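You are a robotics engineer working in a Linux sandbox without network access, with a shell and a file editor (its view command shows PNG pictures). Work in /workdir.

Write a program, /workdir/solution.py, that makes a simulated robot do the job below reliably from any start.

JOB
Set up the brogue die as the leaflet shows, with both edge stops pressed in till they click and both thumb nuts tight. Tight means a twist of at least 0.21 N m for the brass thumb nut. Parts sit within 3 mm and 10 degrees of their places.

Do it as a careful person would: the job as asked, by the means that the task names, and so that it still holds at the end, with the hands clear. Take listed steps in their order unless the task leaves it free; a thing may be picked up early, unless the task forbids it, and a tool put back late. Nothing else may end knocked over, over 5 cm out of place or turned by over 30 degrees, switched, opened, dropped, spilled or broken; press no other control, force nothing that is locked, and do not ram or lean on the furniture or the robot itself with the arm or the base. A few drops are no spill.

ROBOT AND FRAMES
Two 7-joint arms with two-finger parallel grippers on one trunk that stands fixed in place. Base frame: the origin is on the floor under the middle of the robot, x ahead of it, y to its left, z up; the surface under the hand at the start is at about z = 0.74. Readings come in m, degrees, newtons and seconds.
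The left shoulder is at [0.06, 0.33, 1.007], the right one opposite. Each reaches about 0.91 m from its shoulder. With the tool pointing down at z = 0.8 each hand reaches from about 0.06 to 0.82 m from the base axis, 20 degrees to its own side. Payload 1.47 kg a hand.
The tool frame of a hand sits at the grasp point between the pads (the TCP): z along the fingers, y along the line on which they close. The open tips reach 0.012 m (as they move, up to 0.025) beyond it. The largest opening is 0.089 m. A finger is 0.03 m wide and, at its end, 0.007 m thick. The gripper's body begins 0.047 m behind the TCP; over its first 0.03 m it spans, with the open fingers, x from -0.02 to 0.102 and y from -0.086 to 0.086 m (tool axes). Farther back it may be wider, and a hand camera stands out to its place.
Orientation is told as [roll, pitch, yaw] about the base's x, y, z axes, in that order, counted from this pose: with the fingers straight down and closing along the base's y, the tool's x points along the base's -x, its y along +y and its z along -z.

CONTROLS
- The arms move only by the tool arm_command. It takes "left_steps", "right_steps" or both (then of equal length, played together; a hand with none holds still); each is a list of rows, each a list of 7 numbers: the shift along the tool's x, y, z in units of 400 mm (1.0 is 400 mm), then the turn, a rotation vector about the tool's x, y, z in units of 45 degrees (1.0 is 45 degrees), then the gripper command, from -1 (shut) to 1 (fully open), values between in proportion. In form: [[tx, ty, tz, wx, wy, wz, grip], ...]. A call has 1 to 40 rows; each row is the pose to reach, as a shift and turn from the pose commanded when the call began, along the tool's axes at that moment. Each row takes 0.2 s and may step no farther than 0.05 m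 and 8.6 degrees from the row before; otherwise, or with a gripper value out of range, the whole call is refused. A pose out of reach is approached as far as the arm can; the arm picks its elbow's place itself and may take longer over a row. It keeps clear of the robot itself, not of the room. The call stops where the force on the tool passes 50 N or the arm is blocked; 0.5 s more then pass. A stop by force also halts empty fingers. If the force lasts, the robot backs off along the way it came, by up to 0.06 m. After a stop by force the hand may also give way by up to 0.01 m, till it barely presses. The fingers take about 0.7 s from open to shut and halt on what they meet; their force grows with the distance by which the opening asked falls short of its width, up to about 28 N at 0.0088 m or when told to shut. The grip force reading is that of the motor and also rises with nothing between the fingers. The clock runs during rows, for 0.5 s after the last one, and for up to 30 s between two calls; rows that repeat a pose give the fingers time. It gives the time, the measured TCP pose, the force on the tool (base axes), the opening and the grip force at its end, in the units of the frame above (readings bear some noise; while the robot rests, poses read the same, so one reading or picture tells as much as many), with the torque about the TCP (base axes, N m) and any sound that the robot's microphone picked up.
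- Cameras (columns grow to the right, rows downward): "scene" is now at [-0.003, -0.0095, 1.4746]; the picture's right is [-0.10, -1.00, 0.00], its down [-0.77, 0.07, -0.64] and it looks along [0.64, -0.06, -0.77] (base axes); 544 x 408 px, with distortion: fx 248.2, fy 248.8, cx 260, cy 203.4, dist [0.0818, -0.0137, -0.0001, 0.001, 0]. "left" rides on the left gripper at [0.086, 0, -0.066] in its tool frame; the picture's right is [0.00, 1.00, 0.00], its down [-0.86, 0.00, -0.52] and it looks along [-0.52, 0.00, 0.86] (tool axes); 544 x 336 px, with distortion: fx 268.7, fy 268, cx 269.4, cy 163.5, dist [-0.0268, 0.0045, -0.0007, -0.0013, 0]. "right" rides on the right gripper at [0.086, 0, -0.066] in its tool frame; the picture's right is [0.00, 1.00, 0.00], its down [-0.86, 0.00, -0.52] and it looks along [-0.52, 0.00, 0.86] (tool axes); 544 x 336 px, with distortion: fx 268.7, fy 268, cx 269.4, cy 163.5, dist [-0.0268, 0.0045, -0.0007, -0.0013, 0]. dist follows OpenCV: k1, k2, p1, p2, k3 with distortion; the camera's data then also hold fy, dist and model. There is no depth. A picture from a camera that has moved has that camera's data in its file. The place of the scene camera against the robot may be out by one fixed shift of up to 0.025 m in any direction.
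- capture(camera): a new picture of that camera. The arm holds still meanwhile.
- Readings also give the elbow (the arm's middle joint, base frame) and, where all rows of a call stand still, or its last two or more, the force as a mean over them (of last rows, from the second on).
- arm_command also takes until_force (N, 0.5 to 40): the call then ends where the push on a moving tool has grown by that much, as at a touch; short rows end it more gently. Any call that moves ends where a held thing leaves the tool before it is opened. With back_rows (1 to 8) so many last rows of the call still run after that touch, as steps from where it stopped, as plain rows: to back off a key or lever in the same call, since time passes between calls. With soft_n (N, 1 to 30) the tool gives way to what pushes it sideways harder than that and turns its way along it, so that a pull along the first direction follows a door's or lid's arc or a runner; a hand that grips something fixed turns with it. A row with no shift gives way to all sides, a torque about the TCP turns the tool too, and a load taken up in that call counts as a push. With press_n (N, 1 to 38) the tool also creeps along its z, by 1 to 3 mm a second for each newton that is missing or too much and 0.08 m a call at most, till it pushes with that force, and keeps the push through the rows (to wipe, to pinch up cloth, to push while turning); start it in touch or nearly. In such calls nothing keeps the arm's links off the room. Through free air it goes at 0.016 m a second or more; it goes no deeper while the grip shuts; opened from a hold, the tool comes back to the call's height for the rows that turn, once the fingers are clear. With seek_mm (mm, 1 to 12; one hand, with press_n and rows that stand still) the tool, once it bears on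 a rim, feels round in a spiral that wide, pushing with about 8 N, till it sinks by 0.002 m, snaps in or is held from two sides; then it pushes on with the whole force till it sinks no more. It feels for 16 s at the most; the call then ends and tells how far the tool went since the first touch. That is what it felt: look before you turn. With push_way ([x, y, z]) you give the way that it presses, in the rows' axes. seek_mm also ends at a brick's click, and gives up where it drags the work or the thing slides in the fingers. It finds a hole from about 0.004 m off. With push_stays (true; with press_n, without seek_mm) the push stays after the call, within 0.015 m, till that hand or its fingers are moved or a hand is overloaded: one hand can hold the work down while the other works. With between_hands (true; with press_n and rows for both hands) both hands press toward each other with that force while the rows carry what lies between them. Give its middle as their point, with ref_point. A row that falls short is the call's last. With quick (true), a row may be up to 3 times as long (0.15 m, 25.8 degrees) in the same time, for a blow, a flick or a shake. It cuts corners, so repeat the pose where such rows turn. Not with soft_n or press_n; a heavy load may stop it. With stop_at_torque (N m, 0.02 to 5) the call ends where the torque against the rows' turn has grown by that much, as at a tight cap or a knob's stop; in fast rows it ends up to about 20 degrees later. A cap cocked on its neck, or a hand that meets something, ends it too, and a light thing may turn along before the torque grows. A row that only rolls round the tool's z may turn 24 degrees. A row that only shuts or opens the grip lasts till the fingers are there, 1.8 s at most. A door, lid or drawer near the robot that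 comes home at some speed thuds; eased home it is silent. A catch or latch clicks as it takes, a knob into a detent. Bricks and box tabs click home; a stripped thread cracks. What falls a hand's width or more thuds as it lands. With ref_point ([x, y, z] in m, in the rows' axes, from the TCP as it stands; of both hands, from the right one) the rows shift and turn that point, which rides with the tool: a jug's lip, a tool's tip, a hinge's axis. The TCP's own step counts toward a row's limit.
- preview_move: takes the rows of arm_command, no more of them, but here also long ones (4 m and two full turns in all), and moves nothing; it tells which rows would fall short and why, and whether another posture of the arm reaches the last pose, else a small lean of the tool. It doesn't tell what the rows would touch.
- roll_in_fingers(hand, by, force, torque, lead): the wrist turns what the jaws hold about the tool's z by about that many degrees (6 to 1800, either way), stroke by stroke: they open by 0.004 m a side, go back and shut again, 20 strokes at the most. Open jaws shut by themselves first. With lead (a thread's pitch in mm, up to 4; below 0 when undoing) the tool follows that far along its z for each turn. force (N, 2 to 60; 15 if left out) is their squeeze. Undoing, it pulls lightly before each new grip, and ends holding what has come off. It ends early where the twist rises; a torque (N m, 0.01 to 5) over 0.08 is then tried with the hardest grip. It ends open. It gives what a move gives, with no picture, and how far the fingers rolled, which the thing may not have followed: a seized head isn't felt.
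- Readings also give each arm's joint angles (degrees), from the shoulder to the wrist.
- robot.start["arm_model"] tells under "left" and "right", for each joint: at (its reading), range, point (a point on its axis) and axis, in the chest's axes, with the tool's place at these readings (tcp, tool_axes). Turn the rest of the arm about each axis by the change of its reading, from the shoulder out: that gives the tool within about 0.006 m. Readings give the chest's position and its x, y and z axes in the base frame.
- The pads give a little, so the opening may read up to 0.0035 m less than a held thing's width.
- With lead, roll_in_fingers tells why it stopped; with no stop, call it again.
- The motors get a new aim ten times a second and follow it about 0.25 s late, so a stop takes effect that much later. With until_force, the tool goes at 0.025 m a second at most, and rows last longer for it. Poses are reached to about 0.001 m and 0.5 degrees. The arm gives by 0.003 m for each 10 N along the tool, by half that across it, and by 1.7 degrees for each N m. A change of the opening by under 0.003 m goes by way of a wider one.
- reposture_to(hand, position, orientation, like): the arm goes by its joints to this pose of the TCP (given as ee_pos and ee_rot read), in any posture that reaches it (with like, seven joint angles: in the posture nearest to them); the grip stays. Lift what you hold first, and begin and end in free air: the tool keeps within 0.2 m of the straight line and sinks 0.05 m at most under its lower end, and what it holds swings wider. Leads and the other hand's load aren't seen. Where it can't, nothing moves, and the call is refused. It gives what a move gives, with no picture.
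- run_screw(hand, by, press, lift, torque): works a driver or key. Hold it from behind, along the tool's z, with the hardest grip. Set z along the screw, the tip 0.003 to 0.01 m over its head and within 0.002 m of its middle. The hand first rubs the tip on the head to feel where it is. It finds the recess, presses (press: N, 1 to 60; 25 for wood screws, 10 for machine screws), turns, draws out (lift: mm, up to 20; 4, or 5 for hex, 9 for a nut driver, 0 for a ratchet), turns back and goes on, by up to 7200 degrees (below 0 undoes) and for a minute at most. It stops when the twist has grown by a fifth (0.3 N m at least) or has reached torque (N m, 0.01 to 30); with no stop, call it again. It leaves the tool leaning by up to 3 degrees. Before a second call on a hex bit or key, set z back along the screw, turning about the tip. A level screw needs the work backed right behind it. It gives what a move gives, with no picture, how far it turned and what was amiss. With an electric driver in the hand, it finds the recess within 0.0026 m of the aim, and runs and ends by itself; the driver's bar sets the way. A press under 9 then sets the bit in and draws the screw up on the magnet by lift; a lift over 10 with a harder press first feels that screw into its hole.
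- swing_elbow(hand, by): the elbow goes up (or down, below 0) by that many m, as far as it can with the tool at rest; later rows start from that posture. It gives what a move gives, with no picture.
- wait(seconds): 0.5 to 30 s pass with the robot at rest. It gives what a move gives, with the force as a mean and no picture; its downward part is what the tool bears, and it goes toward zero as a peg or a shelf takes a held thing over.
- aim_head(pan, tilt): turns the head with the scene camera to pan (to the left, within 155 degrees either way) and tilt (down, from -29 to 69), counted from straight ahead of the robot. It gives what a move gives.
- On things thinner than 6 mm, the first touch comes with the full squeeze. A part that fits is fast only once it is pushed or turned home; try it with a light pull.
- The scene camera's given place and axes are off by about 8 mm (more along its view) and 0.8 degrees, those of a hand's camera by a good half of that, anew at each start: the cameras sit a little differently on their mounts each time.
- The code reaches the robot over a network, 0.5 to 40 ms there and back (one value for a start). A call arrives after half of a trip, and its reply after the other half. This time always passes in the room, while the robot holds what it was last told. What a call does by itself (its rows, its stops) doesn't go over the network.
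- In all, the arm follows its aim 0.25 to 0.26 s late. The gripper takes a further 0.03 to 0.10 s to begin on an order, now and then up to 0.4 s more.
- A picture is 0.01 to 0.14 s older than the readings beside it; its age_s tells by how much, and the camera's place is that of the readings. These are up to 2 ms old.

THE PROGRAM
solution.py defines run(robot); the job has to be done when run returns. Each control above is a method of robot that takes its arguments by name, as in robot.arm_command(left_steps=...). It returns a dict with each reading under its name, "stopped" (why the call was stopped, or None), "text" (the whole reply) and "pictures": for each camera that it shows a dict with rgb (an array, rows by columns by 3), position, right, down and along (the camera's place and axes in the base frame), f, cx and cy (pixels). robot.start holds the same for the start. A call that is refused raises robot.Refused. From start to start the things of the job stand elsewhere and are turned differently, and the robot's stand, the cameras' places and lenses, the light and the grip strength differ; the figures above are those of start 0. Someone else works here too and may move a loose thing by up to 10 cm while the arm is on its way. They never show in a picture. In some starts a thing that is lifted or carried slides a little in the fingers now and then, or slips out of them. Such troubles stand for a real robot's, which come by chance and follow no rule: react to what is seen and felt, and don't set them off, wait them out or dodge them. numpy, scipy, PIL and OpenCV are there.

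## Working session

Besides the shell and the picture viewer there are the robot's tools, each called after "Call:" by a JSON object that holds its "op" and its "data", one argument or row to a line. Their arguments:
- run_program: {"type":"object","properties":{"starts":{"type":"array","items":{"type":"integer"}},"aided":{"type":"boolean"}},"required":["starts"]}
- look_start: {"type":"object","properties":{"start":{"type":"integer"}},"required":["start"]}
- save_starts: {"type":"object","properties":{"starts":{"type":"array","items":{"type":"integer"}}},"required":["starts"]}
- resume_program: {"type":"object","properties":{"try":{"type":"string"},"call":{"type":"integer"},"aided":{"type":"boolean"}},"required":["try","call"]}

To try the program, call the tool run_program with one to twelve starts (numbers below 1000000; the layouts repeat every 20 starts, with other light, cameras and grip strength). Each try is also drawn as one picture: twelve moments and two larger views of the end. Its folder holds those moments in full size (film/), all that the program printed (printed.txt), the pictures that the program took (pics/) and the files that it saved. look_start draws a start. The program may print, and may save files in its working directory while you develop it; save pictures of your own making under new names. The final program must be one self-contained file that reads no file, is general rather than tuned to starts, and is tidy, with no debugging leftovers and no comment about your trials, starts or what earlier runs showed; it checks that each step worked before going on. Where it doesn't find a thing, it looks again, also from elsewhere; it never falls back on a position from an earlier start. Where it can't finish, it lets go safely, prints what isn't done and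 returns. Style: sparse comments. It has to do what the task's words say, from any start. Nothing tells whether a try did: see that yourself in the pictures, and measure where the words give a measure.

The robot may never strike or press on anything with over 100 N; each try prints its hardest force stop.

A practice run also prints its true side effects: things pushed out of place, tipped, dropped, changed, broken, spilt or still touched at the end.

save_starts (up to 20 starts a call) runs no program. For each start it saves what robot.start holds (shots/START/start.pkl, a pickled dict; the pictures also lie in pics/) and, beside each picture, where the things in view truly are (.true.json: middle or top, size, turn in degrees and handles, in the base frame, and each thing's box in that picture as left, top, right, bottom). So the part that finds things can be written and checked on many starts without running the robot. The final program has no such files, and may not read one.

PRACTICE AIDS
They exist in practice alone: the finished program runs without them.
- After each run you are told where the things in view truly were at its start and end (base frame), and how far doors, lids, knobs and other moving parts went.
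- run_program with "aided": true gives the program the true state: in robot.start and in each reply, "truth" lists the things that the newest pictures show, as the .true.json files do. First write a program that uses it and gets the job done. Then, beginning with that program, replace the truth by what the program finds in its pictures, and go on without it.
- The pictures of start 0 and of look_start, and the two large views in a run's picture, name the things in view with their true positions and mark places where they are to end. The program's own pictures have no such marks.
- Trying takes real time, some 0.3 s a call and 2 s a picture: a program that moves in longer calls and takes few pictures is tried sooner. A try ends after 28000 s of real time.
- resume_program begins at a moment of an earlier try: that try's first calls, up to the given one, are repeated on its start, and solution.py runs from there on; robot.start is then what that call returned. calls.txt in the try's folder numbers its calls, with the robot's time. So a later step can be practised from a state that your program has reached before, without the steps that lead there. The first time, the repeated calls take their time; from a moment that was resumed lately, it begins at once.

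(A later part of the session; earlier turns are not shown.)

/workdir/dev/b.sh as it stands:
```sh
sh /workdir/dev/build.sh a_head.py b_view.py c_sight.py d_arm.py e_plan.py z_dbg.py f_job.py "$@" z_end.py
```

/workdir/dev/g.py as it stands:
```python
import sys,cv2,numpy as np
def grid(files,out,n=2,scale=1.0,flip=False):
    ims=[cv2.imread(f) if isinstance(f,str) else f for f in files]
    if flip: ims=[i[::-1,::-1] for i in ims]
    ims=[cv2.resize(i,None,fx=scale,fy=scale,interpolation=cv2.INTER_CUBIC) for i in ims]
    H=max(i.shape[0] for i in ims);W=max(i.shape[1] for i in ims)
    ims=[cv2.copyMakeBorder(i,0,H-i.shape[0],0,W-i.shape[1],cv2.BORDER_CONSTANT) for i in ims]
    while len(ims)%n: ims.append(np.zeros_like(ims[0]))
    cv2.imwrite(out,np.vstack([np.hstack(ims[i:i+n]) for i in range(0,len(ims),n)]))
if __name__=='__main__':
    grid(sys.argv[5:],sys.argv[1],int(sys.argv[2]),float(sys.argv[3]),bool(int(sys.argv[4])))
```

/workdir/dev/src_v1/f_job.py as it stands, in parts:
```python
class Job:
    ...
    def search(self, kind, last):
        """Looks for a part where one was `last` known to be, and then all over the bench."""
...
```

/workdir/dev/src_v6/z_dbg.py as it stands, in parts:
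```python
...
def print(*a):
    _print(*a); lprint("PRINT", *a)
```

Call:
{"op": "run_program", "data": {
  "starts": [110,111,112,113]
}}

```text
start 110: the program ran to its end; ended at 1446 s after 576 calls; force stops 0; side effects: none; picture: runs/027_start110/film.png
truly, at the start (base frame, m): large punch middle [0.54, 0.244, 0.778], turned -90.0 degrees; large punch middle [0.595, 0.2, 0.778], turned -90.0 degrees; large punch middle [0.65, 0.288, 0.778], turned -90.0 degrees; large punch middle [0.65, 0.156, 0.778], turned -90.0 degrees; small punch middle [0.54, 0.288, 0.778], turned -90.0 degrees; small punch middle [0.54, 0.2, 0.778], turned -90.0 degrees; small punch middle [0.595, 0.244, 0.778], turned -90.0 degrees; small punch middle [0.595, 0.156, 0.778], turned -90.0 degrees; small punch middle [0.65, 0.244, 0.778], turned -90.0 degrees; small punch middle [0.65, 0.2, 0.778], turned -90.0 degrees; diamond punch middle [0.54, 0.156, 0.778], turned -90.0 degrees; diamond punch middle [0.595, 0.288, 0.778], turned -90.0 degrees; blue stripper plate middle [0.515, -0.03, 0.768], turned -90.0 degrees; red rubber spring middle [0.439, -0.023, 0.75], turned -91.0 degrees; red rubber spring middle [0.796, -0.267, 0.75], turned -85.0 degrees; brass thumb nut middle [0.522, -0.205, 0.762], turned 69.0 degrees
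truly, at the end (base frame, m): large punch middle [0.635, 0.036, 0.786], turned -79.0 degrees; large punch middle [0.635, -0.008, 0.786], turned -79.0 degrees; small punch middle [0.648, -0.03, 0.786], turned -145.0 degrees; small punch middle [0.648, 0.015, 0.786], turned -137.0 degrees; small punch middle [0.622, 0.014, 0.786], turned -83.0 degrees; small punch middle [0.622, -0.029, 0.786], turned -134.0 degrees; diamond punch middle [0.635, 0.058, 0.786], turned -135.0 degrees; blue stripper plate middle [0.635, -0.03, 0.808], turned -90.0 degrees; brass thumb nut middle [0.634, -0.146, 0.82], turned -32.0 degrees; yellow edge stop middle [0.672, 0.036, 0.792], turned -90.0 degrees; brass thumb nut middle [0.635, 0.086, 0.82], turned -148.0 degrees; black heel top piece middle [0.507, -0.457, 0.759], turned 0.0 degrees; orange heel lift middle [0.503, -0.538, 0.758], turned 0.0 degrees; left-foot cork filler middle [0.613, -0.457, 0.757], turned 0.0 degrees; cream heel lift middle [0.583, -0.538, 0.758], turned 0.0 degrees; left-foot parts board middle [0.625, -0.557, 0.747], turned -90.0 degrees
The die is set up: punches in, edge stops clicked, plate on its springs, thumb nuts tight.

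start 111: the program ran to its end; ended at 1299 s after 490 calls; force stops 0; side effects: none; picture: runs/027_start111/film.png
truly, at the start (base frame, m): large punch middle [0.54, 0.244, 0.778], turned -90.0 degrees; large punch middle [0.595, 0.2, 0.778], turned -90.0 degrees; large punch middle [0.65, 0.288, 0.778], turned -90.0 degrees; large punch middle [0.65, 0.156, 0.778], turned -90.0 degrees; small punch middle [0.54, 0.288, 0.778], turned -90.0 degrees; small punch middle [0.54, 0.2, 0.778], turned -90.0 degrees; small punch middle [0.595, 0.244, 0.778], turned -90.0 degrees; small punch middle [0.595, 0.156, 0.778], turned -90.0 degrees; small punch middle [0.65, 0.244, 0.778], turned -90.0 degrees; small punch middle [0.65, 0.2, 0.778], turned -90.0 degrees; diamond punch middle [0.54, 0.156, 0.778], turned -90.0 degrees; diamond punch middle [0.595, 0.288, 0.778], turned -90.0 degrees; blue stripper plate middle [0.515, -0.03, 0.768], turned -90.0 degrees; red rubber spring middle [0.447, -0.285, 0.754], turned 101.0 degrees; brass thumb nut middle [0.747, -0.272, 0.762], turned 4.0 degrees; yellow edge stop middle [0.68, -0.258, 0.781], turned -90.0 degrees
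truly, at the end (base frame, m): large punch middle [0.635, 0.036, 0.786], turned -90.0 degrees; large punch middle [0.635, -0.008, 0.786], turned -79.0 degrees; small punch middle [0.648, -0.029, 0.786], turned -12.0 degrees; small punch middle [0.648, 0.015, 0.786], turned -100.0 degrees; small punch middle [0.622, 0.015, 0.786], turned -101.0 degrees; small punch middle [0.622, -0.029, 0.786], turned -78.0 degrees; diamond punch middle [0.634, 0.058, 0.786], turned -135.0 degrees; blue stripper plate middle [0.635, -0.029, 0.808], turned -90.0 degrees; brass thumb nut middle [0.635, 0.086, 0.82], turned 6.0 degrees; yellow edge stop middle [0.672, 0.036, 0.792], turned -90.0 degrees; brass thumb nut middle [0.635, -0.146, 0.82], turned -35.0 degrees; black heel top piece middle [0.508, -0.457, 0.759], turned 0.0 degrees; orange heel lift middle [0.503, -0.538, 0.758], turned 0.0 degrees; left-foot cork filler middle [0.614, -0.456, 0.757], turned 0.0 degrees; cream heel lift middle [0.583, -0.538, 0.758], turned 0.0 degrees; left-foot parts board middle [0.625, -0.556, 0.747], turned -90.0 degrees
small punch: it slipped out of the fingers; looking again
diamond punch: it slipped out of the fingers; looking again
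The die is set up: punches in, edge stops clicked, plate on its springs, thumb nuts tight.

start 112: the program ran to its end; ended at 1353 s after 526 calls; force stops 0; side effects: none; picture: runs/027_start112/film.png
truly, at the start (base frame, m): large punch middle [0.54, 0.244, 0.778], turned -90.0 degrees; large punch middle [0.595, 0.2, 0.778], turned -90.0 degrees; large punch middle [0.65, 0.288, 0.778], turned -90.0 degrees; large punch middle [0.65, 0.156, 0.778], turned -90.0 degrees; small punch middle [0.54, 0.288, 0.778], turned -90.0 degrees; small punch middle [0.54, 0.2, 0.778], turned -90.0 degrees; small punch middle [0.595, 0.244, 0.778], turned -90.0 degrees; small punch middle [0.595, 0.156, 0.778], turned -90.0 degrees; small punch middle [0.65, 0.244, 0.778], turned -90.0 degrees; small punch middle [0.65, 0.2, 0.778], turned -90.0 degrees; diamond punch middle [0.54, 0.156, 0.778], turned -90.0 degrees; diamond punch middle [0.595, 0.288, 0.778], turned -90.0 degrees; blue stripper plate middle [0.515, -0.03, 0.768], turned -90.0 degrees; red rubber spring middle [0.434, -0.084, 0.754], turned 173.0 degrees; red rubber spring middle [0.764, -0.348, 0.768], turned 47.0 degrees; brass thumb nut middle [0.602, -0.229, 0.762], turned -134.0 degrees
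truly, at the end (base frame, m): large punch middle [0.635, 0.036, 0.786], turned -90.0 degrees; large punch middle [0.635, -0.007, 0.786], turned -78.0 degrees; small punch middle [0.648, -0.03, 0.786], turned -147.0 degrees; small punch middle [0.647, 0.014, 0.786], turned -135.0 degrees; small punch middle [0.622, 0.014, 0.786], turned -90.0 degrees; small punch middle [0.622, -0.03, 0.786], turned -135.0 degrees; diamond punch middle [0.634, 0.058, 0.786], turned -135.0 degrees; blue stripper plate middle [0.634, -0.03, 0.808], turned -90.0 degrees; brass thumb nut middle [0.634, -0.146, 0.82], turned -163.0 degrees; yellow edge stop middle [0.672, 0.036, 0.792], turned -90.0 degrees; brass thumb nut middle [0.635, 0.086, 0.82], turned -43.0 degrees; black heel top piece middle [0.508, -0.457, 0.759], turned 0.0 degrees; orange heel lift middle [0.503, -0.538, 0.758], turned 0.0 degrees; left-foot cork filler middle [0.614, -0.456, 0.757], turned 0.0 degrees; cream heel lift middle [0.583, -0.538, 0.758], turned 0.0 degrees; left-foot parts board middle [0.625, -0.556, 0.747], turned -90.0 degrees
The die is set up: punches in, edge stops clicked, plate on its springs, thumb nuts tight.

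start 113: the program ran to its end; ended at 1580 s after 539 calls; force stops 0; side effects: none; picture: runs/027_start113/film.png
truly, at the start (base frame, m): large punch middle [0.54, 0.194, 0.778], turned -90.0 degrees; large punch middle [0.595, 0.15, 0.778], turned -90.0 degrees; large punch middle [0.65, 0.238, 0.778], turned -90.0 degrees; large punch middle [0.65, 0.106, 0.778], turned -90.0 degrees; small punch middle [0.54, 0.238, 0.778], turned -90.0 degrees; small punch middle [0.54, 0.15, 0.778], turned -90.0 degrees; small punch middle [0.595, 0.194, 0.778], turned -90.0 degrees; small punch middle [0.595, 0.106, 0.778], turned -90.0 degrees; small punch middle [0.65, 0.194, 0.778], turned -90.0 degrees; small punch middle [0.65, 0.15, 0.778], turned -90.0 degrees; diamond punch middle [0.54, 0.106, 0.778], turned -90.0 degrees; diamond punch middle [0.595, 0.238, 0.778], turned -90.0 degrees; blue stripper plate middle [0.515, -0.08, 0.768], turned -90.0 degrees; red rubber spring middle [0.496, -0.305, 0.768], turned -41.0 degrees; red rubber spring middle [0.442, -0.346, 0.754], turned -157.0 degrees; brass thumb nut middle [0.426, -0.013, 0.748], turned -104.0 degrees
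truly, at the end (base frame, m): large punch middle [0.635, -0.102, 0.786], turned -123.0 degrees; large punch middle [0.635, -0.014, 0.786], turned -78.0 degrees; large punch middle [0.635, -0.058, 0.786], turned -124.0 degrees; small punch middle [0.621, -0.123, 0.786], turned -135.0 degrees; small punch middle [0.622, -0.036, 0.786], turned -123.0 degrees; small punch middle [0.622, -0.079, 0.786], turned -134.0 degrees; diamond punch middle [0.635, 0.008, 0.786], turned -135.0 degrees; blue stripper plate middle [0.635, -0.079, 0.808], turned -90.0 degrees; red rubber spring middle [0.635, 0.037, 0.79], turned -134.0 degrees; brass thumb nut middle [0.635, 0.036, 0.82], turned -75.0 degrees; brass thumb nut middle [0.634, -0.196, 0.82], turned -136.0 degrees; black heel top piece middle [0.508, -0.507, 0.759], turned 0.0 degrees; orange heel lift middle [0.503, -0.588, 0.758], turned 0.0 degrees; left-foot cork filler middle [0.614, -0.506, 0.757], turned 0.0 degrees; cream heel lift middle [0.583, -0.588, 0.758], turned 0.0 degrees; left-foot parts board middle [0.625, -0.606, 0.747], turned -90.0 degrees
Stopped: a thumb nut was not found. Not done: tightening the thumb nuts.
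```

```bash
cd /workdir/runs/027_start113; ls | head; grep -n "roll_in" calls.txt | cut -c1-260; n=$(grep -n "roll_in" calls.txt | head -1 | cut -d: -f1); sed -n "$((n-3)),$((n+48))p" calls.txt | cut -c1-170; ls pics | grep png | sort -n | tail -32 | tr '\n' ' '
```

```text
calls.txt
film
film.png
pics
printed.txt
solution.py
411:411 850.1 s roll_in_fingers
418:418 931.0 s roll_in_fingers
425:425 997.6 s roll_in_fingers
432:432 1047.5 s roll_in_fingers
451:451 1159.1 s roll_in_fingers
458:458 1239.1 s roll_in_fingers
465:465 1335.3 s roll_in_fingers
472:472 1367.7 s roll_in_fingers
479:479 1457.3 s roll_in_fingers
486:486 1495.4 s roll_in_fingers
408 780.3 s arm_command
409 781.2 s arm_command
410 788.9 s arm_command
411 850.1 s roll_in_fingers
412 851.0 s arm_command
413 852.1 s arm_command
414 853.6 s arm_command
415 861.4 s arm_command
416 862.3 s arm_command
417 870.0 s arm_command
418 931.0 s roll_in_fingers
419 932.0 s arm_command
420 933.1 s arm_command
421 934.2 s arm_command
422 941.9 s arm_command
423 942.8 s arm_command
424 950.6 s arm_command
425 997.6 s roll_in_fingers
426 998.8 s arm_command
427 999.9 s arm_command
428 1001.0 s arm_command
429 1009.5 s arm_command
430 1010.5 s arm_command
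431 1020.9 s arm_command
432 1047.5 s roll_in_fingers
433 1048.2 s arm_command
434 1049.3 s arm_command
435 1050.9 s arm_command
436 1059.4 s arm_command
437 1060.3 s arm_command
438 1064.2 s arm_command
439 1066.1 s arm_command
440 1068.0 s arm_command
441 1072.1 s arm_command
442 1072.1 s capture
443 1075.7 s arm_command
444 1079.4 s arm_command
445 1080.5 s arm_command
446 1082.3 s arm_command
447 1083.4 s arm_command
448 1091.1 s arm_command
449 1092.0 s arm_command
450 1099.8 s arm_command
451 1159.1 s roll_in_fingers
452 1160.0 s arm_command
453 1161.1 s arm_command
454 1162.5 s arm_command
455 1170.2 s arm_command
456 1171.1 s arm_command
457 1178.8 s arm_command
458 1239.1 s roll_in_fingers
459 1240.0 s arm_command
372_right.png 376_right.png 389_right.png 391_right.png 393_right.png 397_right.png 408_right.png 410_right.png 412_right.png 414_right.png 417_right.png 430_right.png 432_right.png 434_right.png 437_right.png 453_right.png 496_right.png 553_left.png 555_left.png 558_left.png 561_left.png 564_right.png 572_left.png 574_left.png 576_left.png 581_left.png 583_left.png 585_left.png 589_right.png 592_right.png 594_right.png 597_right.png 
```

```bash
cd /workdir/runs/027_start113; sed -n '459,510p' calls.txt | awk '{printf "%s:%s:%s  ", $1,$2,substr($4,1,4)}'; cd ../../dev; python -c "
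import cv2
from g import grid
grid([cv2.imread('../runs/027_start113/pics/%s.png'%n) for n in ('496_right','553_left','555_left','558_left')],'v.png',2)"; sh b.sh
```

```text
459:1240.0:arm_  460:1241.1:arm_  461:1242.2:arm_  462:1249.9:arm_  463:1250.8:arm_  464:1258.6:arm_  465:1335.3:roll  466:1336.0:arm_  467:1337.1:arm_  468:1338.4:arm_  469:1347.8:arm_  470:1348.7:arm_  471:1356.4:arm_  472:1367.7:roll  473:1368.6:arm_  474:1369.7:arm_  475:1371.0:arm_  476:1380.7:arm_  477:1381.7:arm_  478:1389.8:arm_  479:1457.3:roll  480:1459.2:arm_  481:1460.9:arm_  482:1462.3:arm_  483:1473.3:arm_  484:1474.2:arm_  485:1481.9:arm_  486:1495.4:roll  487:1496.5:arm_  488:1498.3:arm_  489:1499.4:arm_  490:1501.3:arm_  491:1502.4:arm_  492:1505.1:arm_  493:1508.4:repo  494:1511.9:arm_  495:1511.9:capt  496:1514.7:arm_  497:1514.7:capt  498:1516.4:arm_  499:1517.5:arm_  500:1517.5:capt  501:1522.1:arm_  502:1523.2:arm_  503:1523.2:capt  504:1526.8:arm_  505:1530.2:arm_  506:1530.2:capt  507:1531.9:arm_  508:1534.4:arm_  509:1535.9:repo  510:1537.6:arm_  
```

View /workdir/dev/v.png

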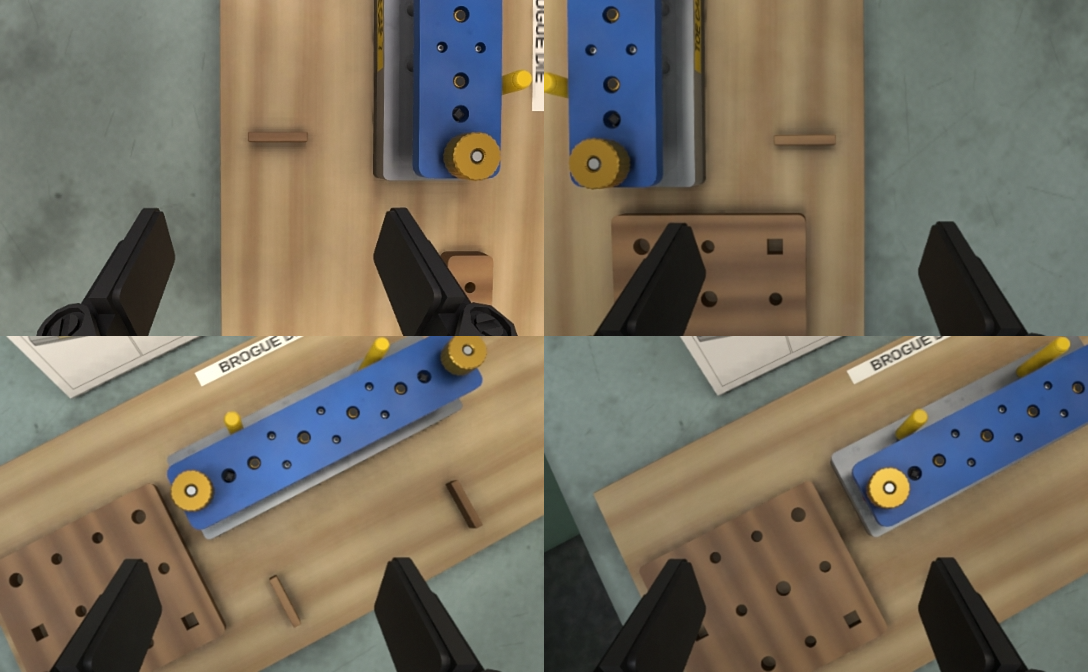

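Call:
{"op": "run_program", "data": {
  "starts": [113],
  "aided": true
}}

```text
start 113: the program ran to its end; ended at 1346 s after 517 calls; force stops 0; side effects: none; picture: runs/028_start113/film.png
truly, at the start (base frame, m): large punch middle [0.54, 0.194, 0.778], turned -90.0 degrees; large punch middle [0.595, 0.15, 0.778], turned -90.0 degrees; large punch middle [0.65, 0.238, 0.778], turned -90.0 degrees; large punch middle [0.65, 0.106, 0.778], turned -90.0 degrees; small punch middle [0.54, 0.238, 0.778], turned -90.0 degrees; small punch middle [0.54, 0.15, 0.778], turned -90.0 degrees; small punch middle [0.595, 0.194, 0.778], turned -90.0 degrees; small punch middle [0.595, 0.106, 0.778], turned -90.0 degrees; small punch middle [0.65, 0.194, 0.778], turned -90.0 degrees; small punch middle [0.65, 0.15, 0.778], turned -90.0 degrees; diamond punch middle [0.54, 0.106, 0.778], turned -90.0 degrees; diamond punch middle [0.595, 0.238, 0.778], turned -90.0 degrees; blue stripper plate middle [0.515, -0.08, 0.768], turned -90.0 degrees; red rubber spring middle [0.496, -0.305, 0.768], turned -41.0 degrees; red rubber spring middle [0.442, -0.346, 0.754], turned -157.0 degrees; brass thumb nut middle [0.426, -0.013, 0.748], turned -104.0 degrees
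truly, at the end (base frame, m): large punch middle [0.635, -0.013, 0.786], turned -78.0 degrees; large punch middle [0.635, -0.058, 0.786], turned -125.0 degrees; small punch middle [0.648, -0.036, 0.786], turned -135.0 degrees; small punch middle [0.622, -0.035, 0.786], turned -135.0 degrees; small punch middle [0.622, -0.08, 0.786], turned -124.0 degrees; diamond punch middle [0.635, 0.009, 0.786], turned -135.0 degrees; blue stripper plate middle [0.635, -0.08, 0.808], turned -90.0 degrees; brass thumb nut middle [0.635, 0.037, 0.82], turned -98.0 degrees; yellow edge stop middle [0.672, -0.014, 0.792], turned -90.0 degrees; brass thumb nut middle [0.635, -0.195, 0.82], turned -133.0 degrees; black heel top piece middle [0.508, -0.507, 0.759], turned 0.0 degrees; orange heel lift middle [0.503, -0.588, 0.758], turned 0.0 degrees; left-foot cork filler middle [0.614, -0.506, 0.757], turned 0.0 degrees; cream heel lift middle [0.583, -0.588, 0.758], turned 0.0 degrees; left-foot parts board middle [0.625, -0.606, 0.747], turned -90.0 degrees; red heel lift middle [0.668, -0.588, 0.758], turned 0.0 degrees
thumb nut: it slipped out of the fingers; looking again
The die is set up: punches in, edge stops clicked, plate on its springs, thumb nuts tight.
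```

```bash
cd /workdir; n=$(grep -n "stop_=" runs/028_start113/log.txt | head -1 | cut -d: -f1); sed -n "$n,\$p" runs/028_start113/log.txt | grep -E "^    [0-9]+ [lr] 0 |stop_=|#|PRINT|pic" | cut -c1-330 | head -60
```

```text
    446 r 36 t848 p 636.3,-195.5,847.6 h-1 l0 e 1.2,-0.7,0.4 a0.4 F 3.7,-2.9,1.0 T0.01 w30.1/0.0 q-1,0,53,14 stop_=0.33 
    448 r 36 t856 p 636.4,-195.9,847.5 h-15 l0 e 1.3,-1.1,0.3 a0.5 F 1.4,-3.7,1.2 T0.03 w30.1/0.0 q-4,2,54,27 stop_=0.25 
    449 r 0 t917 p 634.8,-195.4,844.9 h-15 l-0 e 0.0,0.0,0.0 a0.0 F 0.2,-0.4,-0.7 T0.00 w45.3/45.3 q-1,0,54,28  ['fingers rolled: 900.0', 'strokes: 7']
    453 r 36 t928 p 634.8,-195.4,844.5 h-0 l-0 e -0.3,-0.6,-0.4 a0.4 F -3.5,-3.3,0.7 T0.04 w30.2/0.0 q2,-1,54,14 stop_=0.33 
    455 r 36 t937 p 634.8,-195.3,844.4 h-15 l-0 e -0.3,-0.5,-0.5 a0.3 F -2.4,-3.3,0.9 T0.03 w30.2/0.0 q-1,0,54,28 stop_=0.25 
    456 r 0 t998 p 634.6,-195.1,841.9 h-15 l-0 e 0.0,0.0,0.0 a0.0 F 0.2,0.3,-0.3 T0.01 w45.3/45.3 q-0,-0,54,28  ['fingers rolled: 900.0', 'strokes: 7']
    460 r 36 t1009 p 635.4,-195.5,841.7 h-1 l-0 e 0.3,-0.7,-0.2 a0.2 F -0.9,-2.6,0.6 T0.01 w29.8/0.0 q2,-2,53,15 stop_=0.33 
    462 r 36 t1017 p 635.3,-195.5,841.7 h-15 l0 e 0.2,-0.7,-0.2 a0.1 F 0.6,-0.6,0.8 T0.05 w29.8/0.0 q0,0,53,28 stop_=0.25 
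    463 r 0 t1051 p 634.8,-195.4,840.8 h-92 l0 e 0.0,0.0,0.0 a0.0 F -0.3,-0.3,-1.2 T0.00 w46.2/46.2 q-14,9,53,100  ['fingers rolled: 291.0', 'strokes: 5', 'stopped: the twist at the wrist rose to the torque asked for']
    467 r 36 t1065 p 635.7,-195.2,840.9 h1 l0 e 0.6,-0.4,0.1 a2.0 F 1.8,0.5,-0.2 T0.03 w29.3/0.0 q3,-2,53,13 stop_=0.33 ['stopped in row 33 (right): the torque grew by the amount asked =']
    pic 061 check
  # nut down 0.78 up 0.43 True
    477 l 36 t1091 p 636.1,36.1,847.6 h-41 l-0 e 0.9,0.9,0.4 a0.6 F 0.0,0.7,-0.2 T0.02 w28.8/0.0 q-11,8,62,-18 stop_=0.33 
    479 l 36 t1099 p 635.9,35.9,847.5 h-55 l-0 e 0.7,0.7,0.3 a0.6 F -0.7,-0.2,0.0 T0.00 w28.8/0.0 q-8,6,62,-31 stop_=0.25 
    480 l 0 t1159 p 635.2,36.7,844.3 h-56 l-1 e 0.0,0.0,0.0 a0.0 F 0.5,-0.3,-0.2 T0.00 w44.4/44.4 q7,-5,62,-26  ['fingers rolled: 900.0', 'strokes: 7']
    484 l 36 t1170 p 636.3,35.7,844.3 h-41 l0 e 1.1,0.5,0.0 a0.3 F 3.4,0.6,-0.7 T0.03 w29.0/0.0 q5,-3,61,-12 stop_=0.33 
    486 l 36 t1179 p 635.9,35.6,844.1 h-55 l-0 e 0.7,0.4,-0.2 a0.3 F -0.1,-1.8,-0.4 T0.03 w29.0/0.0 q8,-5,61,-25 stop_=0.25 
    487 l 0 t1238 p 635.2,36.7,842.1 h-55 l-0 e 0.0,0.0,0.0 a0.0 F 0.2,-0.6,-0.3 T-0.02 w44.3/44.3 q10,-7,61,-25  ['fingers rolled: 900.0', 'strokes: 7']
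    491 l 36 t1249 p 636.3,35.3,842.0 h-41 l0 e 1.1,0.1,-0.1 a0.3 F 3.0,1.5,0.4 T0.00 w29.1/0.0 q8,-6,60,-11 stop_=0.33 
    493 l 36 t1258 p 635.8,35.5,841.9 h-55 l0 e 0.6,0.3,-0.2 a0.2 F -0.1,0.3,-0.9 T0.02 w29.1/0.0 q10,-8,61,-24 stop_=0.25 
    494 l 0 t1284 p 634.7,36.6,841.4 h-115 l0 e 0.0,0.0,0.0 a0.0 F 0.3,-0.7,0.1 T0.02 w45.0/45.0 q21,-16,62,-79  ['fingers rolled: 281.0', 'strokes: 4', 'stopped: the twist at the wrist rose to the torque asked for']
    498 l 36 t1297 p 635.6,35.6,841.5 h-41 l0 e 0.4,0.4,0.1 a0.6 F 0.7,0.7,-0.6 T0.14 w29.9/0.0 q8,-6,60,-10 stop_=0.33 
    500 l 36 t1307 p 635.6,35.4,841.3 h-54 l0 e 0.4,0.2,-0.1 a0.9 F -0.5,-0.3,-0.6 T0.01 w29.0/0.0 q10,-8,60,-23 stop_=0.25 ['stopped in row 36 (left): the torque grew by the amount asked =']
    pic 062 check
  # nut down 0.69 up 0.39 True
    509 r 36 t1332 p 636.1,-195.5,838.3 h1 l-0 e 1.0,-0.7,-1.9 a1.9 F -0.3,-0.3,0.1 T0.02 w28.8/0.0 q32,-21,56,25 stop_=0.33 ['stopped in row 34 (right): the torque grew by the amount asked =']
    pic 063 check
  # nut down 0.74 up 0.41 True
PRINT The die is set up: punches in, edge stops clicked, plate on its springs, thumb nuts tight.
```

```bash
cd /workdir; cat > dev/nuts.py <<'E'
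import glob,re,sys
for pat in sys.argv[1:]:
  for f in sorted(glob.glob(f'/workdir/runs/{pat}*/log.txt')):
    out=[];on=False
    for l in open(f):
        m=re.search(r"fingers rolled: ([\d.]+)', 'strokes: (\d+)'(.*)",l)
        if m and (m[3].strip(']') or m[2]!='7'): out.append('%s:R%d/%s%s'%(l.split()[1],float(m[1]),m[2],'!' if 'asked' in m[3] else m[3][:60])); on=True
        elif 'stop_=' in l and (on or 'grew' in l):
            r=re.search(r'in row (\d+)',l); out.append('%s%s(T%s,a%s)'%(re.search(r'stop_=0([\d.]+)',l)[1],'!'+r[1] if r else '',re.search(r' T([-\d.]+)',l)[1][1:],re.search(r' a([\d.]+)',l)[1]))
        elif 'nut down' in l: out.append('|'); on=out.count('|')>=2
    if out: print(f.split('/')[-2][9:],' '.join(out))
E
python dev/nuts.py 021 022 025 028 | cut -c1-250
```

```text
60 r:R281/4! .33(T.16,a0.4) .25!7(T.04,a12.2) | l:R282/4! .33(T.14,a0.6) .25!11(T.05,a10.8) | .33(T.01,a0.3) .25!7(T.12,a12.0) |
62 r:R281/4! .33(T.18,a0.5) .25!29(T0.16,a3.8) | l:R281/5! .33(T.03,a0.5) .25!11(T.09,a10.9) | .33(T.08,a0.5) .25!25(T.13,a4.9) |
64 r:R281/4! .33(T0.03,a0.4) .25!24(T.04,a5.8) | l:R330/7! .33(T.12,a0.4) .25(T.14,a0.7) l:R169/4! .33(T.13,a0.6) .25!30(T.04,a3.9) | .33(T.11,a0.4) .25!27(T0.13,a4.9) |
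65 r:R281/4! .33!36(T.07,a0.5) | l:R282/4! .33(T.29,a0.9) .25(T.24,a0.7) l:R194/5! .33(T.13,a0.6) .25!6(T.18,a12.8) | .33(T.35,a0.5) .25!4(T.07,a13.6) |
67 r:R482/8! .33(T.11,a0.4) .25!26(T0.02,a4.6) | l:R282/4! .33!27(T0.06,a4.8) | .33(T.13,a0.4) .25!31(T.08,a2.7) |
68 r:R272/4! .33!3(T.06,a13.9) | l:R272/4! .33!5(T.02,a13.2) | .33!3(T.02,a13.6) |
69 r:R579/8] .33!21(T0.11,a6.3) | l:R281/4! .33!34(T.04,a1.7) | .33!22(T0.04,a6.1) |
63 r:R272/4! .33!12(T0.14,a10.4) | l:R271/4! .33!9(T0.06,a12.0) | .33!13(T0.05,a10.3) |
70 r:R282/4! .33!23(T0.01,a6.1) | l:R281/4! .33(T.11,a0.5) .25!24(T0.02,a6.0) | .33!23(T.03,a6.0) |
71 r:R281/5! .33!21(T.02,a7.0) | l:R339/6! .33(T.14,a0.6) .25(T.17,a0.6) l:R17/2! .33(T.10,a0.3) .25!15(T0.03,a9.2) | .33!20(T0.01,a7.2) |
72 r:R427/6! .33!21(T.06,a7.3) | l:R439/8! .33(T.14,a0.3) .25(T.07,a0.1) l:R241/8! .33!13(T.00,a9.7) | .33!20(T0.01,a7.2) |
74 r:R281/4! .33(T.24,a0.6) .25(T.21,a0.6) r:R17/2! .33(T.14,a0.2) .25!11(T0.11,a10.7) | l:R339/8! .33!14(T0.05,a9.5) | .33(T.14,a0.5) .25!14(T0.02,a9.7) |
75 r:R272/4! .33(T.09,a0.5) .25(T.12,a0.6) r:R2/2! .33!3(T.04,a13.8) | l:R272/4! .33!36(T0.01,a1.1) | .33(T.14,a0.7) .25(T.16,a0.3) r:R1/2! .33!4(T0.01,a13.8) |
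76 r:R271/4! .33!26(T0.06,a4.5) | l:R281/4! .33!36(T0.02,a0.9) | .33!31(T0.07,a2.9) |
77 r:R271/4! .33!13(T0.02,a10.2) | l:R271/4! .33!27(T0.01,a4.3) | .33!18(T0.15,a8.4) |
78 r:R281/4! .33!16(T.03,a9.1) | r:R271/4! .33!35(T0.10,a1.7) | .33!10(T.13,a11.2) |
79 r:R271/4! .33(T.12,a0.4) .25!24(T.12,a5.4) | l:R387/8! .33!3(T0.03,a14.0) | .33(T.18,a0.3) .25!34(T0.01,a2.2) |
101 r:R466/9] .33(T.20,a0.5) .25(T.17,a0.4) r:R17/2! .33(T.08,a0.2) .25!9(T.03,a11.3) | l:R281/4! .33!32(T.06,a2.8) | .33(T.06,a0.5) .25!7(T0.09,a12.3) |
102 r:R281/4! .33(T.09,a0.3) .25!28(T0.10,a4.2) | l:R421/8! .33(T.02,a0.3) .25!13(T0.01,a9.6) | .33(T.16,a0.6) .25!34(T.06,a2.1) |
103 r:R271/4! .33(T.14,a0.5) .25(T.05,a0.2) r:R324/9! .33!11(T0.04,a10.4) | l:R382/10, 'stopped: the arm has no room for the strokes'] .33!8(T.00,a12.5) | .33(T.25,a0.6) .25(T.02,a0.3) r:R2/2! .33!15(T0.05,a9.5) |
107 r:R476/8! .33(T.09,a0.5) .25!20(T.02,a6.9) | l:R415/8! .33!27(T.02,a4.7) | .33(T.02,a0.3) .25!25(T0.07,a5.4) |
108 r:R271/4! .33(T.16,a0.4) .25!29(T.06,a3.6) | l:R299/5! .33(T.03,a0.5) .25!22(T0.02,a6.6) | .33(T.14,a0.2) .25(T.24,a0.8) r:R1/2! .33(T.18,a0.4) .25(T.31,a0.4) r:R233/9] .33!4(T.21,a13.9) |
113 r:R291/5! .33!33(T.03,a2.0) | l:R281/4! .33(T.14,a0.6) .25!36(T.01,a0.9) | .33!34(T.02,a1.9) |
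```

```bash
cd /workdir; n=$(grep -n "nut down" runs/025_start108/log.txt | head -1 | cut -d: -f1); sed -n "$((n-14)),\$p" runs/025_start108/log.txt | grep -E "/0\.0 |fingers rolled|#" | sed -E 's/ p [0-9.,-]+//; s/ q[0-9,-]+//; s/the torque grew by the amount asked//; s/the twist at the wrist rose to the torque asked for/!/' | cut -c1-170 | grep -v "900.0" | tail -34; python - <<'E'
import glob,re,numpy as np
b=[]
for f in glob.glob('/workdir/runs/02[1258]*/log.txt'):
    L=open(f).read().split('\n'); on=False
    for i,l in enumerate(L):
        if 'fingers rolled' in l: on='900.0' not in l
        if 'stop_=' in l and on:
            b.append((float(re.search(r'stop_=([\d.]+)',l)[1]),float(re.search(r' T([-\d.]+)',L[i-1])[1]),'grew' in l,float(re.search(r' w([\d.]+)',L[i-1])[1])))
b=np.array(b)
for t in (.33,.25):
    for ok in (0,1):
        m=(b[:,0]==t)&(b[:,2]==ok); print(t,ok,m.sum(),np.percentile(b[m,1],[0,10,50,90,100]))
E
```

```text
    462 r 2 t1221 h-2 l0 e 0.2,-0.5,-0.1 a0.3 F 0.9,-2.6,1.7 T0.05 w29.6/0.0  
    463 r 36 t1229 h-12 l0 e 0.3,-0.6,-0.2 a3.6 F -0.3,-1.9,0.7 T0.06 w29.0/0.0 stop_=0.25 ['stopped in row 29 (right):  =']
  # nut down 0.78 up 0.43 True
    471 l 2 t1248 h-25 l-0 e 1.1,0.7,1.6 a0.3 F 0.1,3.4,0.4 T0.06 w29.6/0.0  
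    472 l 36 t1256 h-39 l-0 e 1.0,0.4,1.5 a0.3 F -0.2,3.6,2.0 T0.02 w29.6/0.0 stop_=0.33 
    473 l 2 t1257 h-39 l-0 e 1.1,0.4,1.5 a0.3 F -0.8,2.2,2.3 T0.00 w29.6/0.0  
    474 l 36 t1265 h-53 l0 e 1.0,-0.3,1.4 a0.4 F 3.2,1.0,1.3 T0.00 w29.2/0.0 stop_=0.25 
    478 l 2 t1329 h-25 l0 e 0.2,1.1,0.3 a0.4 F 0.8,0.8,0.5 T0.01 w29.2/0.0  
    479 l 36 t1337 h-39 l0 e 0.2,1.0,0.2 a0.5 F -1.1,1.7,2.6 T0.05 w29.2/0.0 stop_=0.33 
    480 l 2 t1338 h-39 l0 e 0.2,1.0,0.2 a0.5 F -0.8,3.2,1.5 T-0.02 w29.2/0.0  
    481 l 36 t1346 h-53 l0 e 0.0,0.9,0.1 a0.5 F 1.0,0.5,0.6 T0.01 w29.2/0.0 stop_=0.25 
    485 l 2 t1410 h-25 l0 e 0.3,1.0,0.5 a0.3 F 1.3,0.7,-0.2 T0.03 w29.1/0.0  
    486 l 36 t1418 h-39 l0 e 0.2,0.9,0.4 a0.5 F 0.4,2.1,0.4 T0.03 w29.1/0.0 stop_=0.33 
    487 l 2 t1420 h-39 l0 e 0.2,0.8,0.4 a0.6 F 0.1,3.5,0.3 T0.01 w29.1/0.0  
    488 l 36 t1427 h-53 l-0 e 0.2,0.7,0.4 a0.7 F -0.5,3.1,0.8 T0.01 w29.1/0.0 stop_=0.25 
    489 l 0 t1464 h-79 l0 e 0.0,0.0,0.0 a0.0 F -0.4,-0.3,-0.3 T-0.02 w43.7/43.7  ['fingers rolled: 299.0', 'strokes: 5', 'stopped: !']
    492 l 2 t1468 h-25 l0 e 0.3,0.9,0.5 a0.2 F 1.1,1.1,-1.0 T-0.02 w29.9/0.0  
    493 l 36 t1477 h-39 l0 e 0.2,0.8,0.3 a0.5 F 0.1,1.0,0.1 T0.03 w29.5/0.0 stop_=0.33 
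    494 l 2 t1478 h-39 l0 e 0.1,0.8,0.3 a0.4 F 0.3,0.7,0.3 T-0.05 w29.5/0.0  
    495 l 36 t1485 h-47 l-0 e 0.5,0.3,0.2 a6.6 F 1.7,1.6,-0.2 T-0.02 w29.3/0.0 stop_=0.25 ['stopped in row 22 (left):  =']
  # nut down 0.67 up 0.42 True
    504 r 2 t1504 h12 l0 e -1.2,-1.1,0.9 a0.2 F -0.2,-2.4,0.7 T0.05 w29.4/0.0  
    505 r 36 t1515 h-2 l0 e -1.5,-0.9,0.5 a0.2 F 1.9,-2.8,-1.1 T0.14 w29.9/0.0 stop_=0.33 
    506 r 2 t1516 h-2 l0 e -1.5,-0.9,0.5 a0.1 F 1.8,-2.1,0.1 T0.05 w29.9/0.0  
    507 r 36 t1526 h-15 l0 e -1.6,-0.6,0.9 a0.8 F 0.2,-4.1,0.0 T0.24 w29.0/0.0 stop_=0.25 
    508 r 0 t1537 h-16 l0 e 0.0,0.0,0.0 a0.0 F -0.2,-0.4,-0.8 T-0.02 w44.7/44.7  ['fingers rolled: 1.0', 'strokes: 2', 'stopped: !']
    511 r 2 t1541 h12 l0 e 0.1,-0.6,-0.3 a0.2 F 0.0,-0.7,0.7 T0.01 w29.3/0.0  
    512 r 36 t1554 h-2 l0 e 0.7,-0.7,-0.4 a0.4 F -0.5,-3.0,0.2 T0.18 w30.3/0.0 stop_=0.33 
    513 r 2 t1556 h-2 l0 e 0.7,-0.7,-0.4 a0.4 F 0.1,-2.6,-0.2 T0.03 w30.3/0.0  
    514 r 36 t1564 h-16 l0 e 0.1,-0.9,-0.2 a0.4 F -1.0,-3.4,0.1 T0.31 w28.8/0.0 stop_=0.25 
    515 r 0 t1626 h-77 l-0 e 0.0,0.0,0.0 a0.0 F 0.9,0.5,1.2 T-0.02 w44.5/44.5  ['fingers rolled: 233.0', 'strokes: 9']
    518 r 2 t1630 h12 l-0 e -0.3,-0.6,0.1 a0.3 F -0.1,-0.1,0.1 T-0.07 w29.5/0.0  
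    519 r 36 t1632 h12 l-0 e -0.3,-0.6,0.1 a13.9 F -1.2,-0.1,1.0 T0.21 w29.5/0.0 stop_=0.33 ['stopped in row 4 (right):  =']
  # nut down 0.68 up 0.42 True
0.33 0 64 [-0.14  -0.047  0.01   0.06   0.16 ]
0.33 1 40 [-0.14  -0.09  -0.025  0.06   0.12 ]
0.25 0 35 [-0.03   0.     0.03   0.162  0.29 ]
0.25 1 29 [-0.16  -0.062  0.05   0.118  0.19 ]
```

```bash
cd /workdir/src; wc -l *; grep -n "def tighten" -A70 f_job.py | head -220
```

```text
    242 a_head.py
    154 b_view.py
     96 c_arm.py
    493 c_sight.py
    250 d_arm.py
    255 e_plan.py
    364 f_job.py
      0 old
     67 x7.py
     27 x_drop.py
     33 x_hard.py
     23 x_lift.py
     25 x_press.py
     55 x_scoop.py
     42 z_dbg.py
      9 z_end.py
   2135 total
305:    def tighten(self, nut):
306-        """Runs the nut down with the hand upright over it; True if it took the full twist at the plate."""
307-        die, arm = self.scene.die, self.nearer(nut.middle)
308-        rise = 4 + tip_reach(NUT.thickness)
309-        pose = Frame(nut.frame.origin, tool(arm.facing(nut.middle))).raised(rise)
310-        lowest = die.at(0, 0, PLATE_TOP + rise - 1)[2]
311-        arm.opening = NUT.thickness + 10 * MM
312-        arm.travel(pose.raised(20), 0.7)
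313-        tight = False
314-        for _ in range(6 if arm.lower(20) else 0):
315-            tight = arm.wring(TWIST) or arm.wring(LEAST_TWIST)
316-            if tight or arm.width < NUT.thickness / 2:
317-                break
318-            arm.roll(900)
319-            arm.move(Frame([*pose.origin[:2], max(arm.aim.origin[2], lowest)], pose.axes))
320-        arm.release(NUT.thickness + 10 * MM)
321-        x, y, _ = die.local(nut.middle) / MM
322-        nut.frame = die.within(x, y, PLATE_TOP)
323-        finder = Finder(self.scene, NUT, [self.view_of(arm, nut)], nut)
324-        down, up = (finder.score(Part(NUT, die.within(x, y, z))) for z in (PLATE_TOP, THREAD_START))
325-        dbg("nut down %.2f up %.2f" % (down, up), tight)
326-        return tight and down > max(up, SEEN / 2)
327-
328:    def tighten_nuts(self):
329-        """Both in turn, and the first once more as the second may have eased it."""
330-        for _ in range(3):
331-            self.install(NUT)
332-            first, second = self.scene.of(NUT, "seated")
333-            with suppress(Mishap):
334-                slack = next((nut for nut in (first, second, first) if not self.tighten(nut)), None)
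335-                if slack is None:
336-                    return
337-                slack.state = "loose"
338-        raise Failed("a thumb nut did not come tight")
339-
340-    def work(self):
341-        for arm in self.arms:
342-            arm.unfold()
343-            arm.park()
344-        right, left = (self.calibrate(arm) for arm in reversed(self.arms))
345-        self.scene = Scene(left.moved((right.origin - left.origin) / MM / 2, UP * wrap(right.yaw - left.yaw) / 2))
346-        self.survey()
347-        for kind in LEAFLET_ORDER:
348-            self.install(kind)
349-            self.done.append(kind)
350-        self.tighten_nuts()
351-
352-
353-def run(robot):
354-    robot = Counted(robot)
355-    job = _job[0] = Job(robot)
356-    try:
357-        job.work()
358-        print("The die is set up: punches in, edge stops clicked, plate on its springs, thumb nuts tight.")
359-    except (Failed, Mishap, robot.Refused) as trouble:
360-        left = [kind.name for kind in LEAFLET_ORDER if kind not in job.done] + ["tightening the thumb nuts"]
361-        print(f"Stopped: {trouble}. Not done: {', '.join(left)}.")
362-    for arm in job.arms:
363-        with suppress(Mishap, robot.Refused):
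364-            arm.stand_down()wc: old: Is a directory
```

```bash
cd /workdir/src; grep -n "def wring" -B3 -A40 d_arm.py; grep -n "TWIST" *.py; cat ../dev/nuts.py; cat ../dev/ed.py; cat ../dev/b.sh
```

```text
197-        trace(self, 0, {})
198-        self.turn(self.sign * self.joints[6], 15)
199-
200:    def wring(self, twist):
201-        """Turns a nut slowly with the hardest grip; True if it took that twist."""
202-        self.grip(0)
203-        self.turn(14, 0.4, stop_at_torque=twist)
204-        return "torque grew" in self.stopped
205-
206-    def look(self, name=""):
207-        picture = self.robot.capture(camera=self.side)["pictures"][self.side]
208-        keep(self, name, picture)
209-        return View(picture, self.pose, self.camera, self.mount, self.width, self.wood)
210-
211-    def look_from(self, pose, name=""):
212-        """A picture from the pose, or from as near to it as the arm gets."""
213-        self.opening = OPEN
214-        with suppress(Mishap):
215-            self.travel(pose)
216-        return self.look(name)
217-
218-    def park(self):
219-        if not self.parked:
220-            self.travel(self.rest)
221-
222-    def stand_down(self):
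223-        """Sets down what it still holds and goes to rest with the fingers open."""
224-        if self.load is not None:
225-            with suppress(Mishap):
226-                self.lower(150, 4)
227-            self.release(self.width + 10 * MM)
228-        self.opening = OPEN
229-        self.park()
230-
231-    def unfold(self):
232-        """Takes the posture in which the elbow stays up and the last joint is mid-range."""
233-        self.move(self.overhead(self.aim, self.load), 20)
234-        front = Frame(self.shoulder + [0.39, 0, 0.02], tool(0))
235-        for axes in (self.aim.axes, tool(0, 70)):
236-            self.move(Frame(self.shoulder + [0.42, 0, 0.04], axes))
237-            with suppress(self.robot.Refused):
238-                self.reading = self.robot.reposture_to(hand=self.side, position=front.origin.tolist(),
239-                                                       orientation=[0.0, 0.0, 180.0], like=[0, 5, 0, 110, 0, 70, 0])
240-                self.aim = front
a_head.py:19:TWIST, LEAST_TWIST = 0.33, 0.25
d_arm.py:195:        self.reading = self.robot.roll_in_fingers(hand=self.side, by=degrees, torque=TWIST, lead=PITCH)
f_job.py:315:            tight = arm.wring(TWIST) or arm.wring(LEAST_TWIST)
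import glob,re,sys
for pat in sys.argv[1:]:
  for f in sorted(glob.glob(f'/workdir/runs/{pat}*/log.txt')):
    out=[];on=False
    for l in open(f):
        m=re.search(r"fingers rolled: ([\d.]+)', 'strokes: (\d+)'(.*)",l)
        if m and (m[3].strip(']') or m[2]!='7'): out.append('%s:R%d/%s%s'%(l.split()[1],float(m[1]),m[2],'!' if 'asked' in m[3] else m[3][:60])); on=True
        elif 'stop_=' in l and (on or 'grew' in l):
            r=re.search(r'in row (\d+)',l); out.append('%s%s(T%s,a%s)'%(re.search(r'stop_=0([\d.]+)',l)[1],'!'+r[1] if r else '',re.search(r' T([-\d.]+)',l)[1][1:],re.search(r' a([\d.]+)',l)[1]))
        elif 'nut down' in l: out.append('|'); on=out.count('|')>=2
    if out: print(f.split('/')[-2][9:],' '.join(out))
def sub(f,a,b,n=1):
    s=open('/workdir/src/'+f).read(); assert s.count(a)>=1,(f,a); assert n==0 or s.count(a)==1,('multi',f,a); open('/workdir/src/'+f,'w').write(s.replace(a,b))
def cut(f,a,b,new):
    """replace from the start of a up to the start of b"""
    s=open('/workdir/src/'+f).read(); i=s.index(a); j=s.index(b,i+1) if b else len(s); open('/workdir/src/'+f,'w').write(s[:i]+new+s[j:])
sh /workdir/dev/build.sh a_head.py b_view.py c_sight.py d_arm.py e_plan.py z_dbg.py f_job.py "$@" z_end.py
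```

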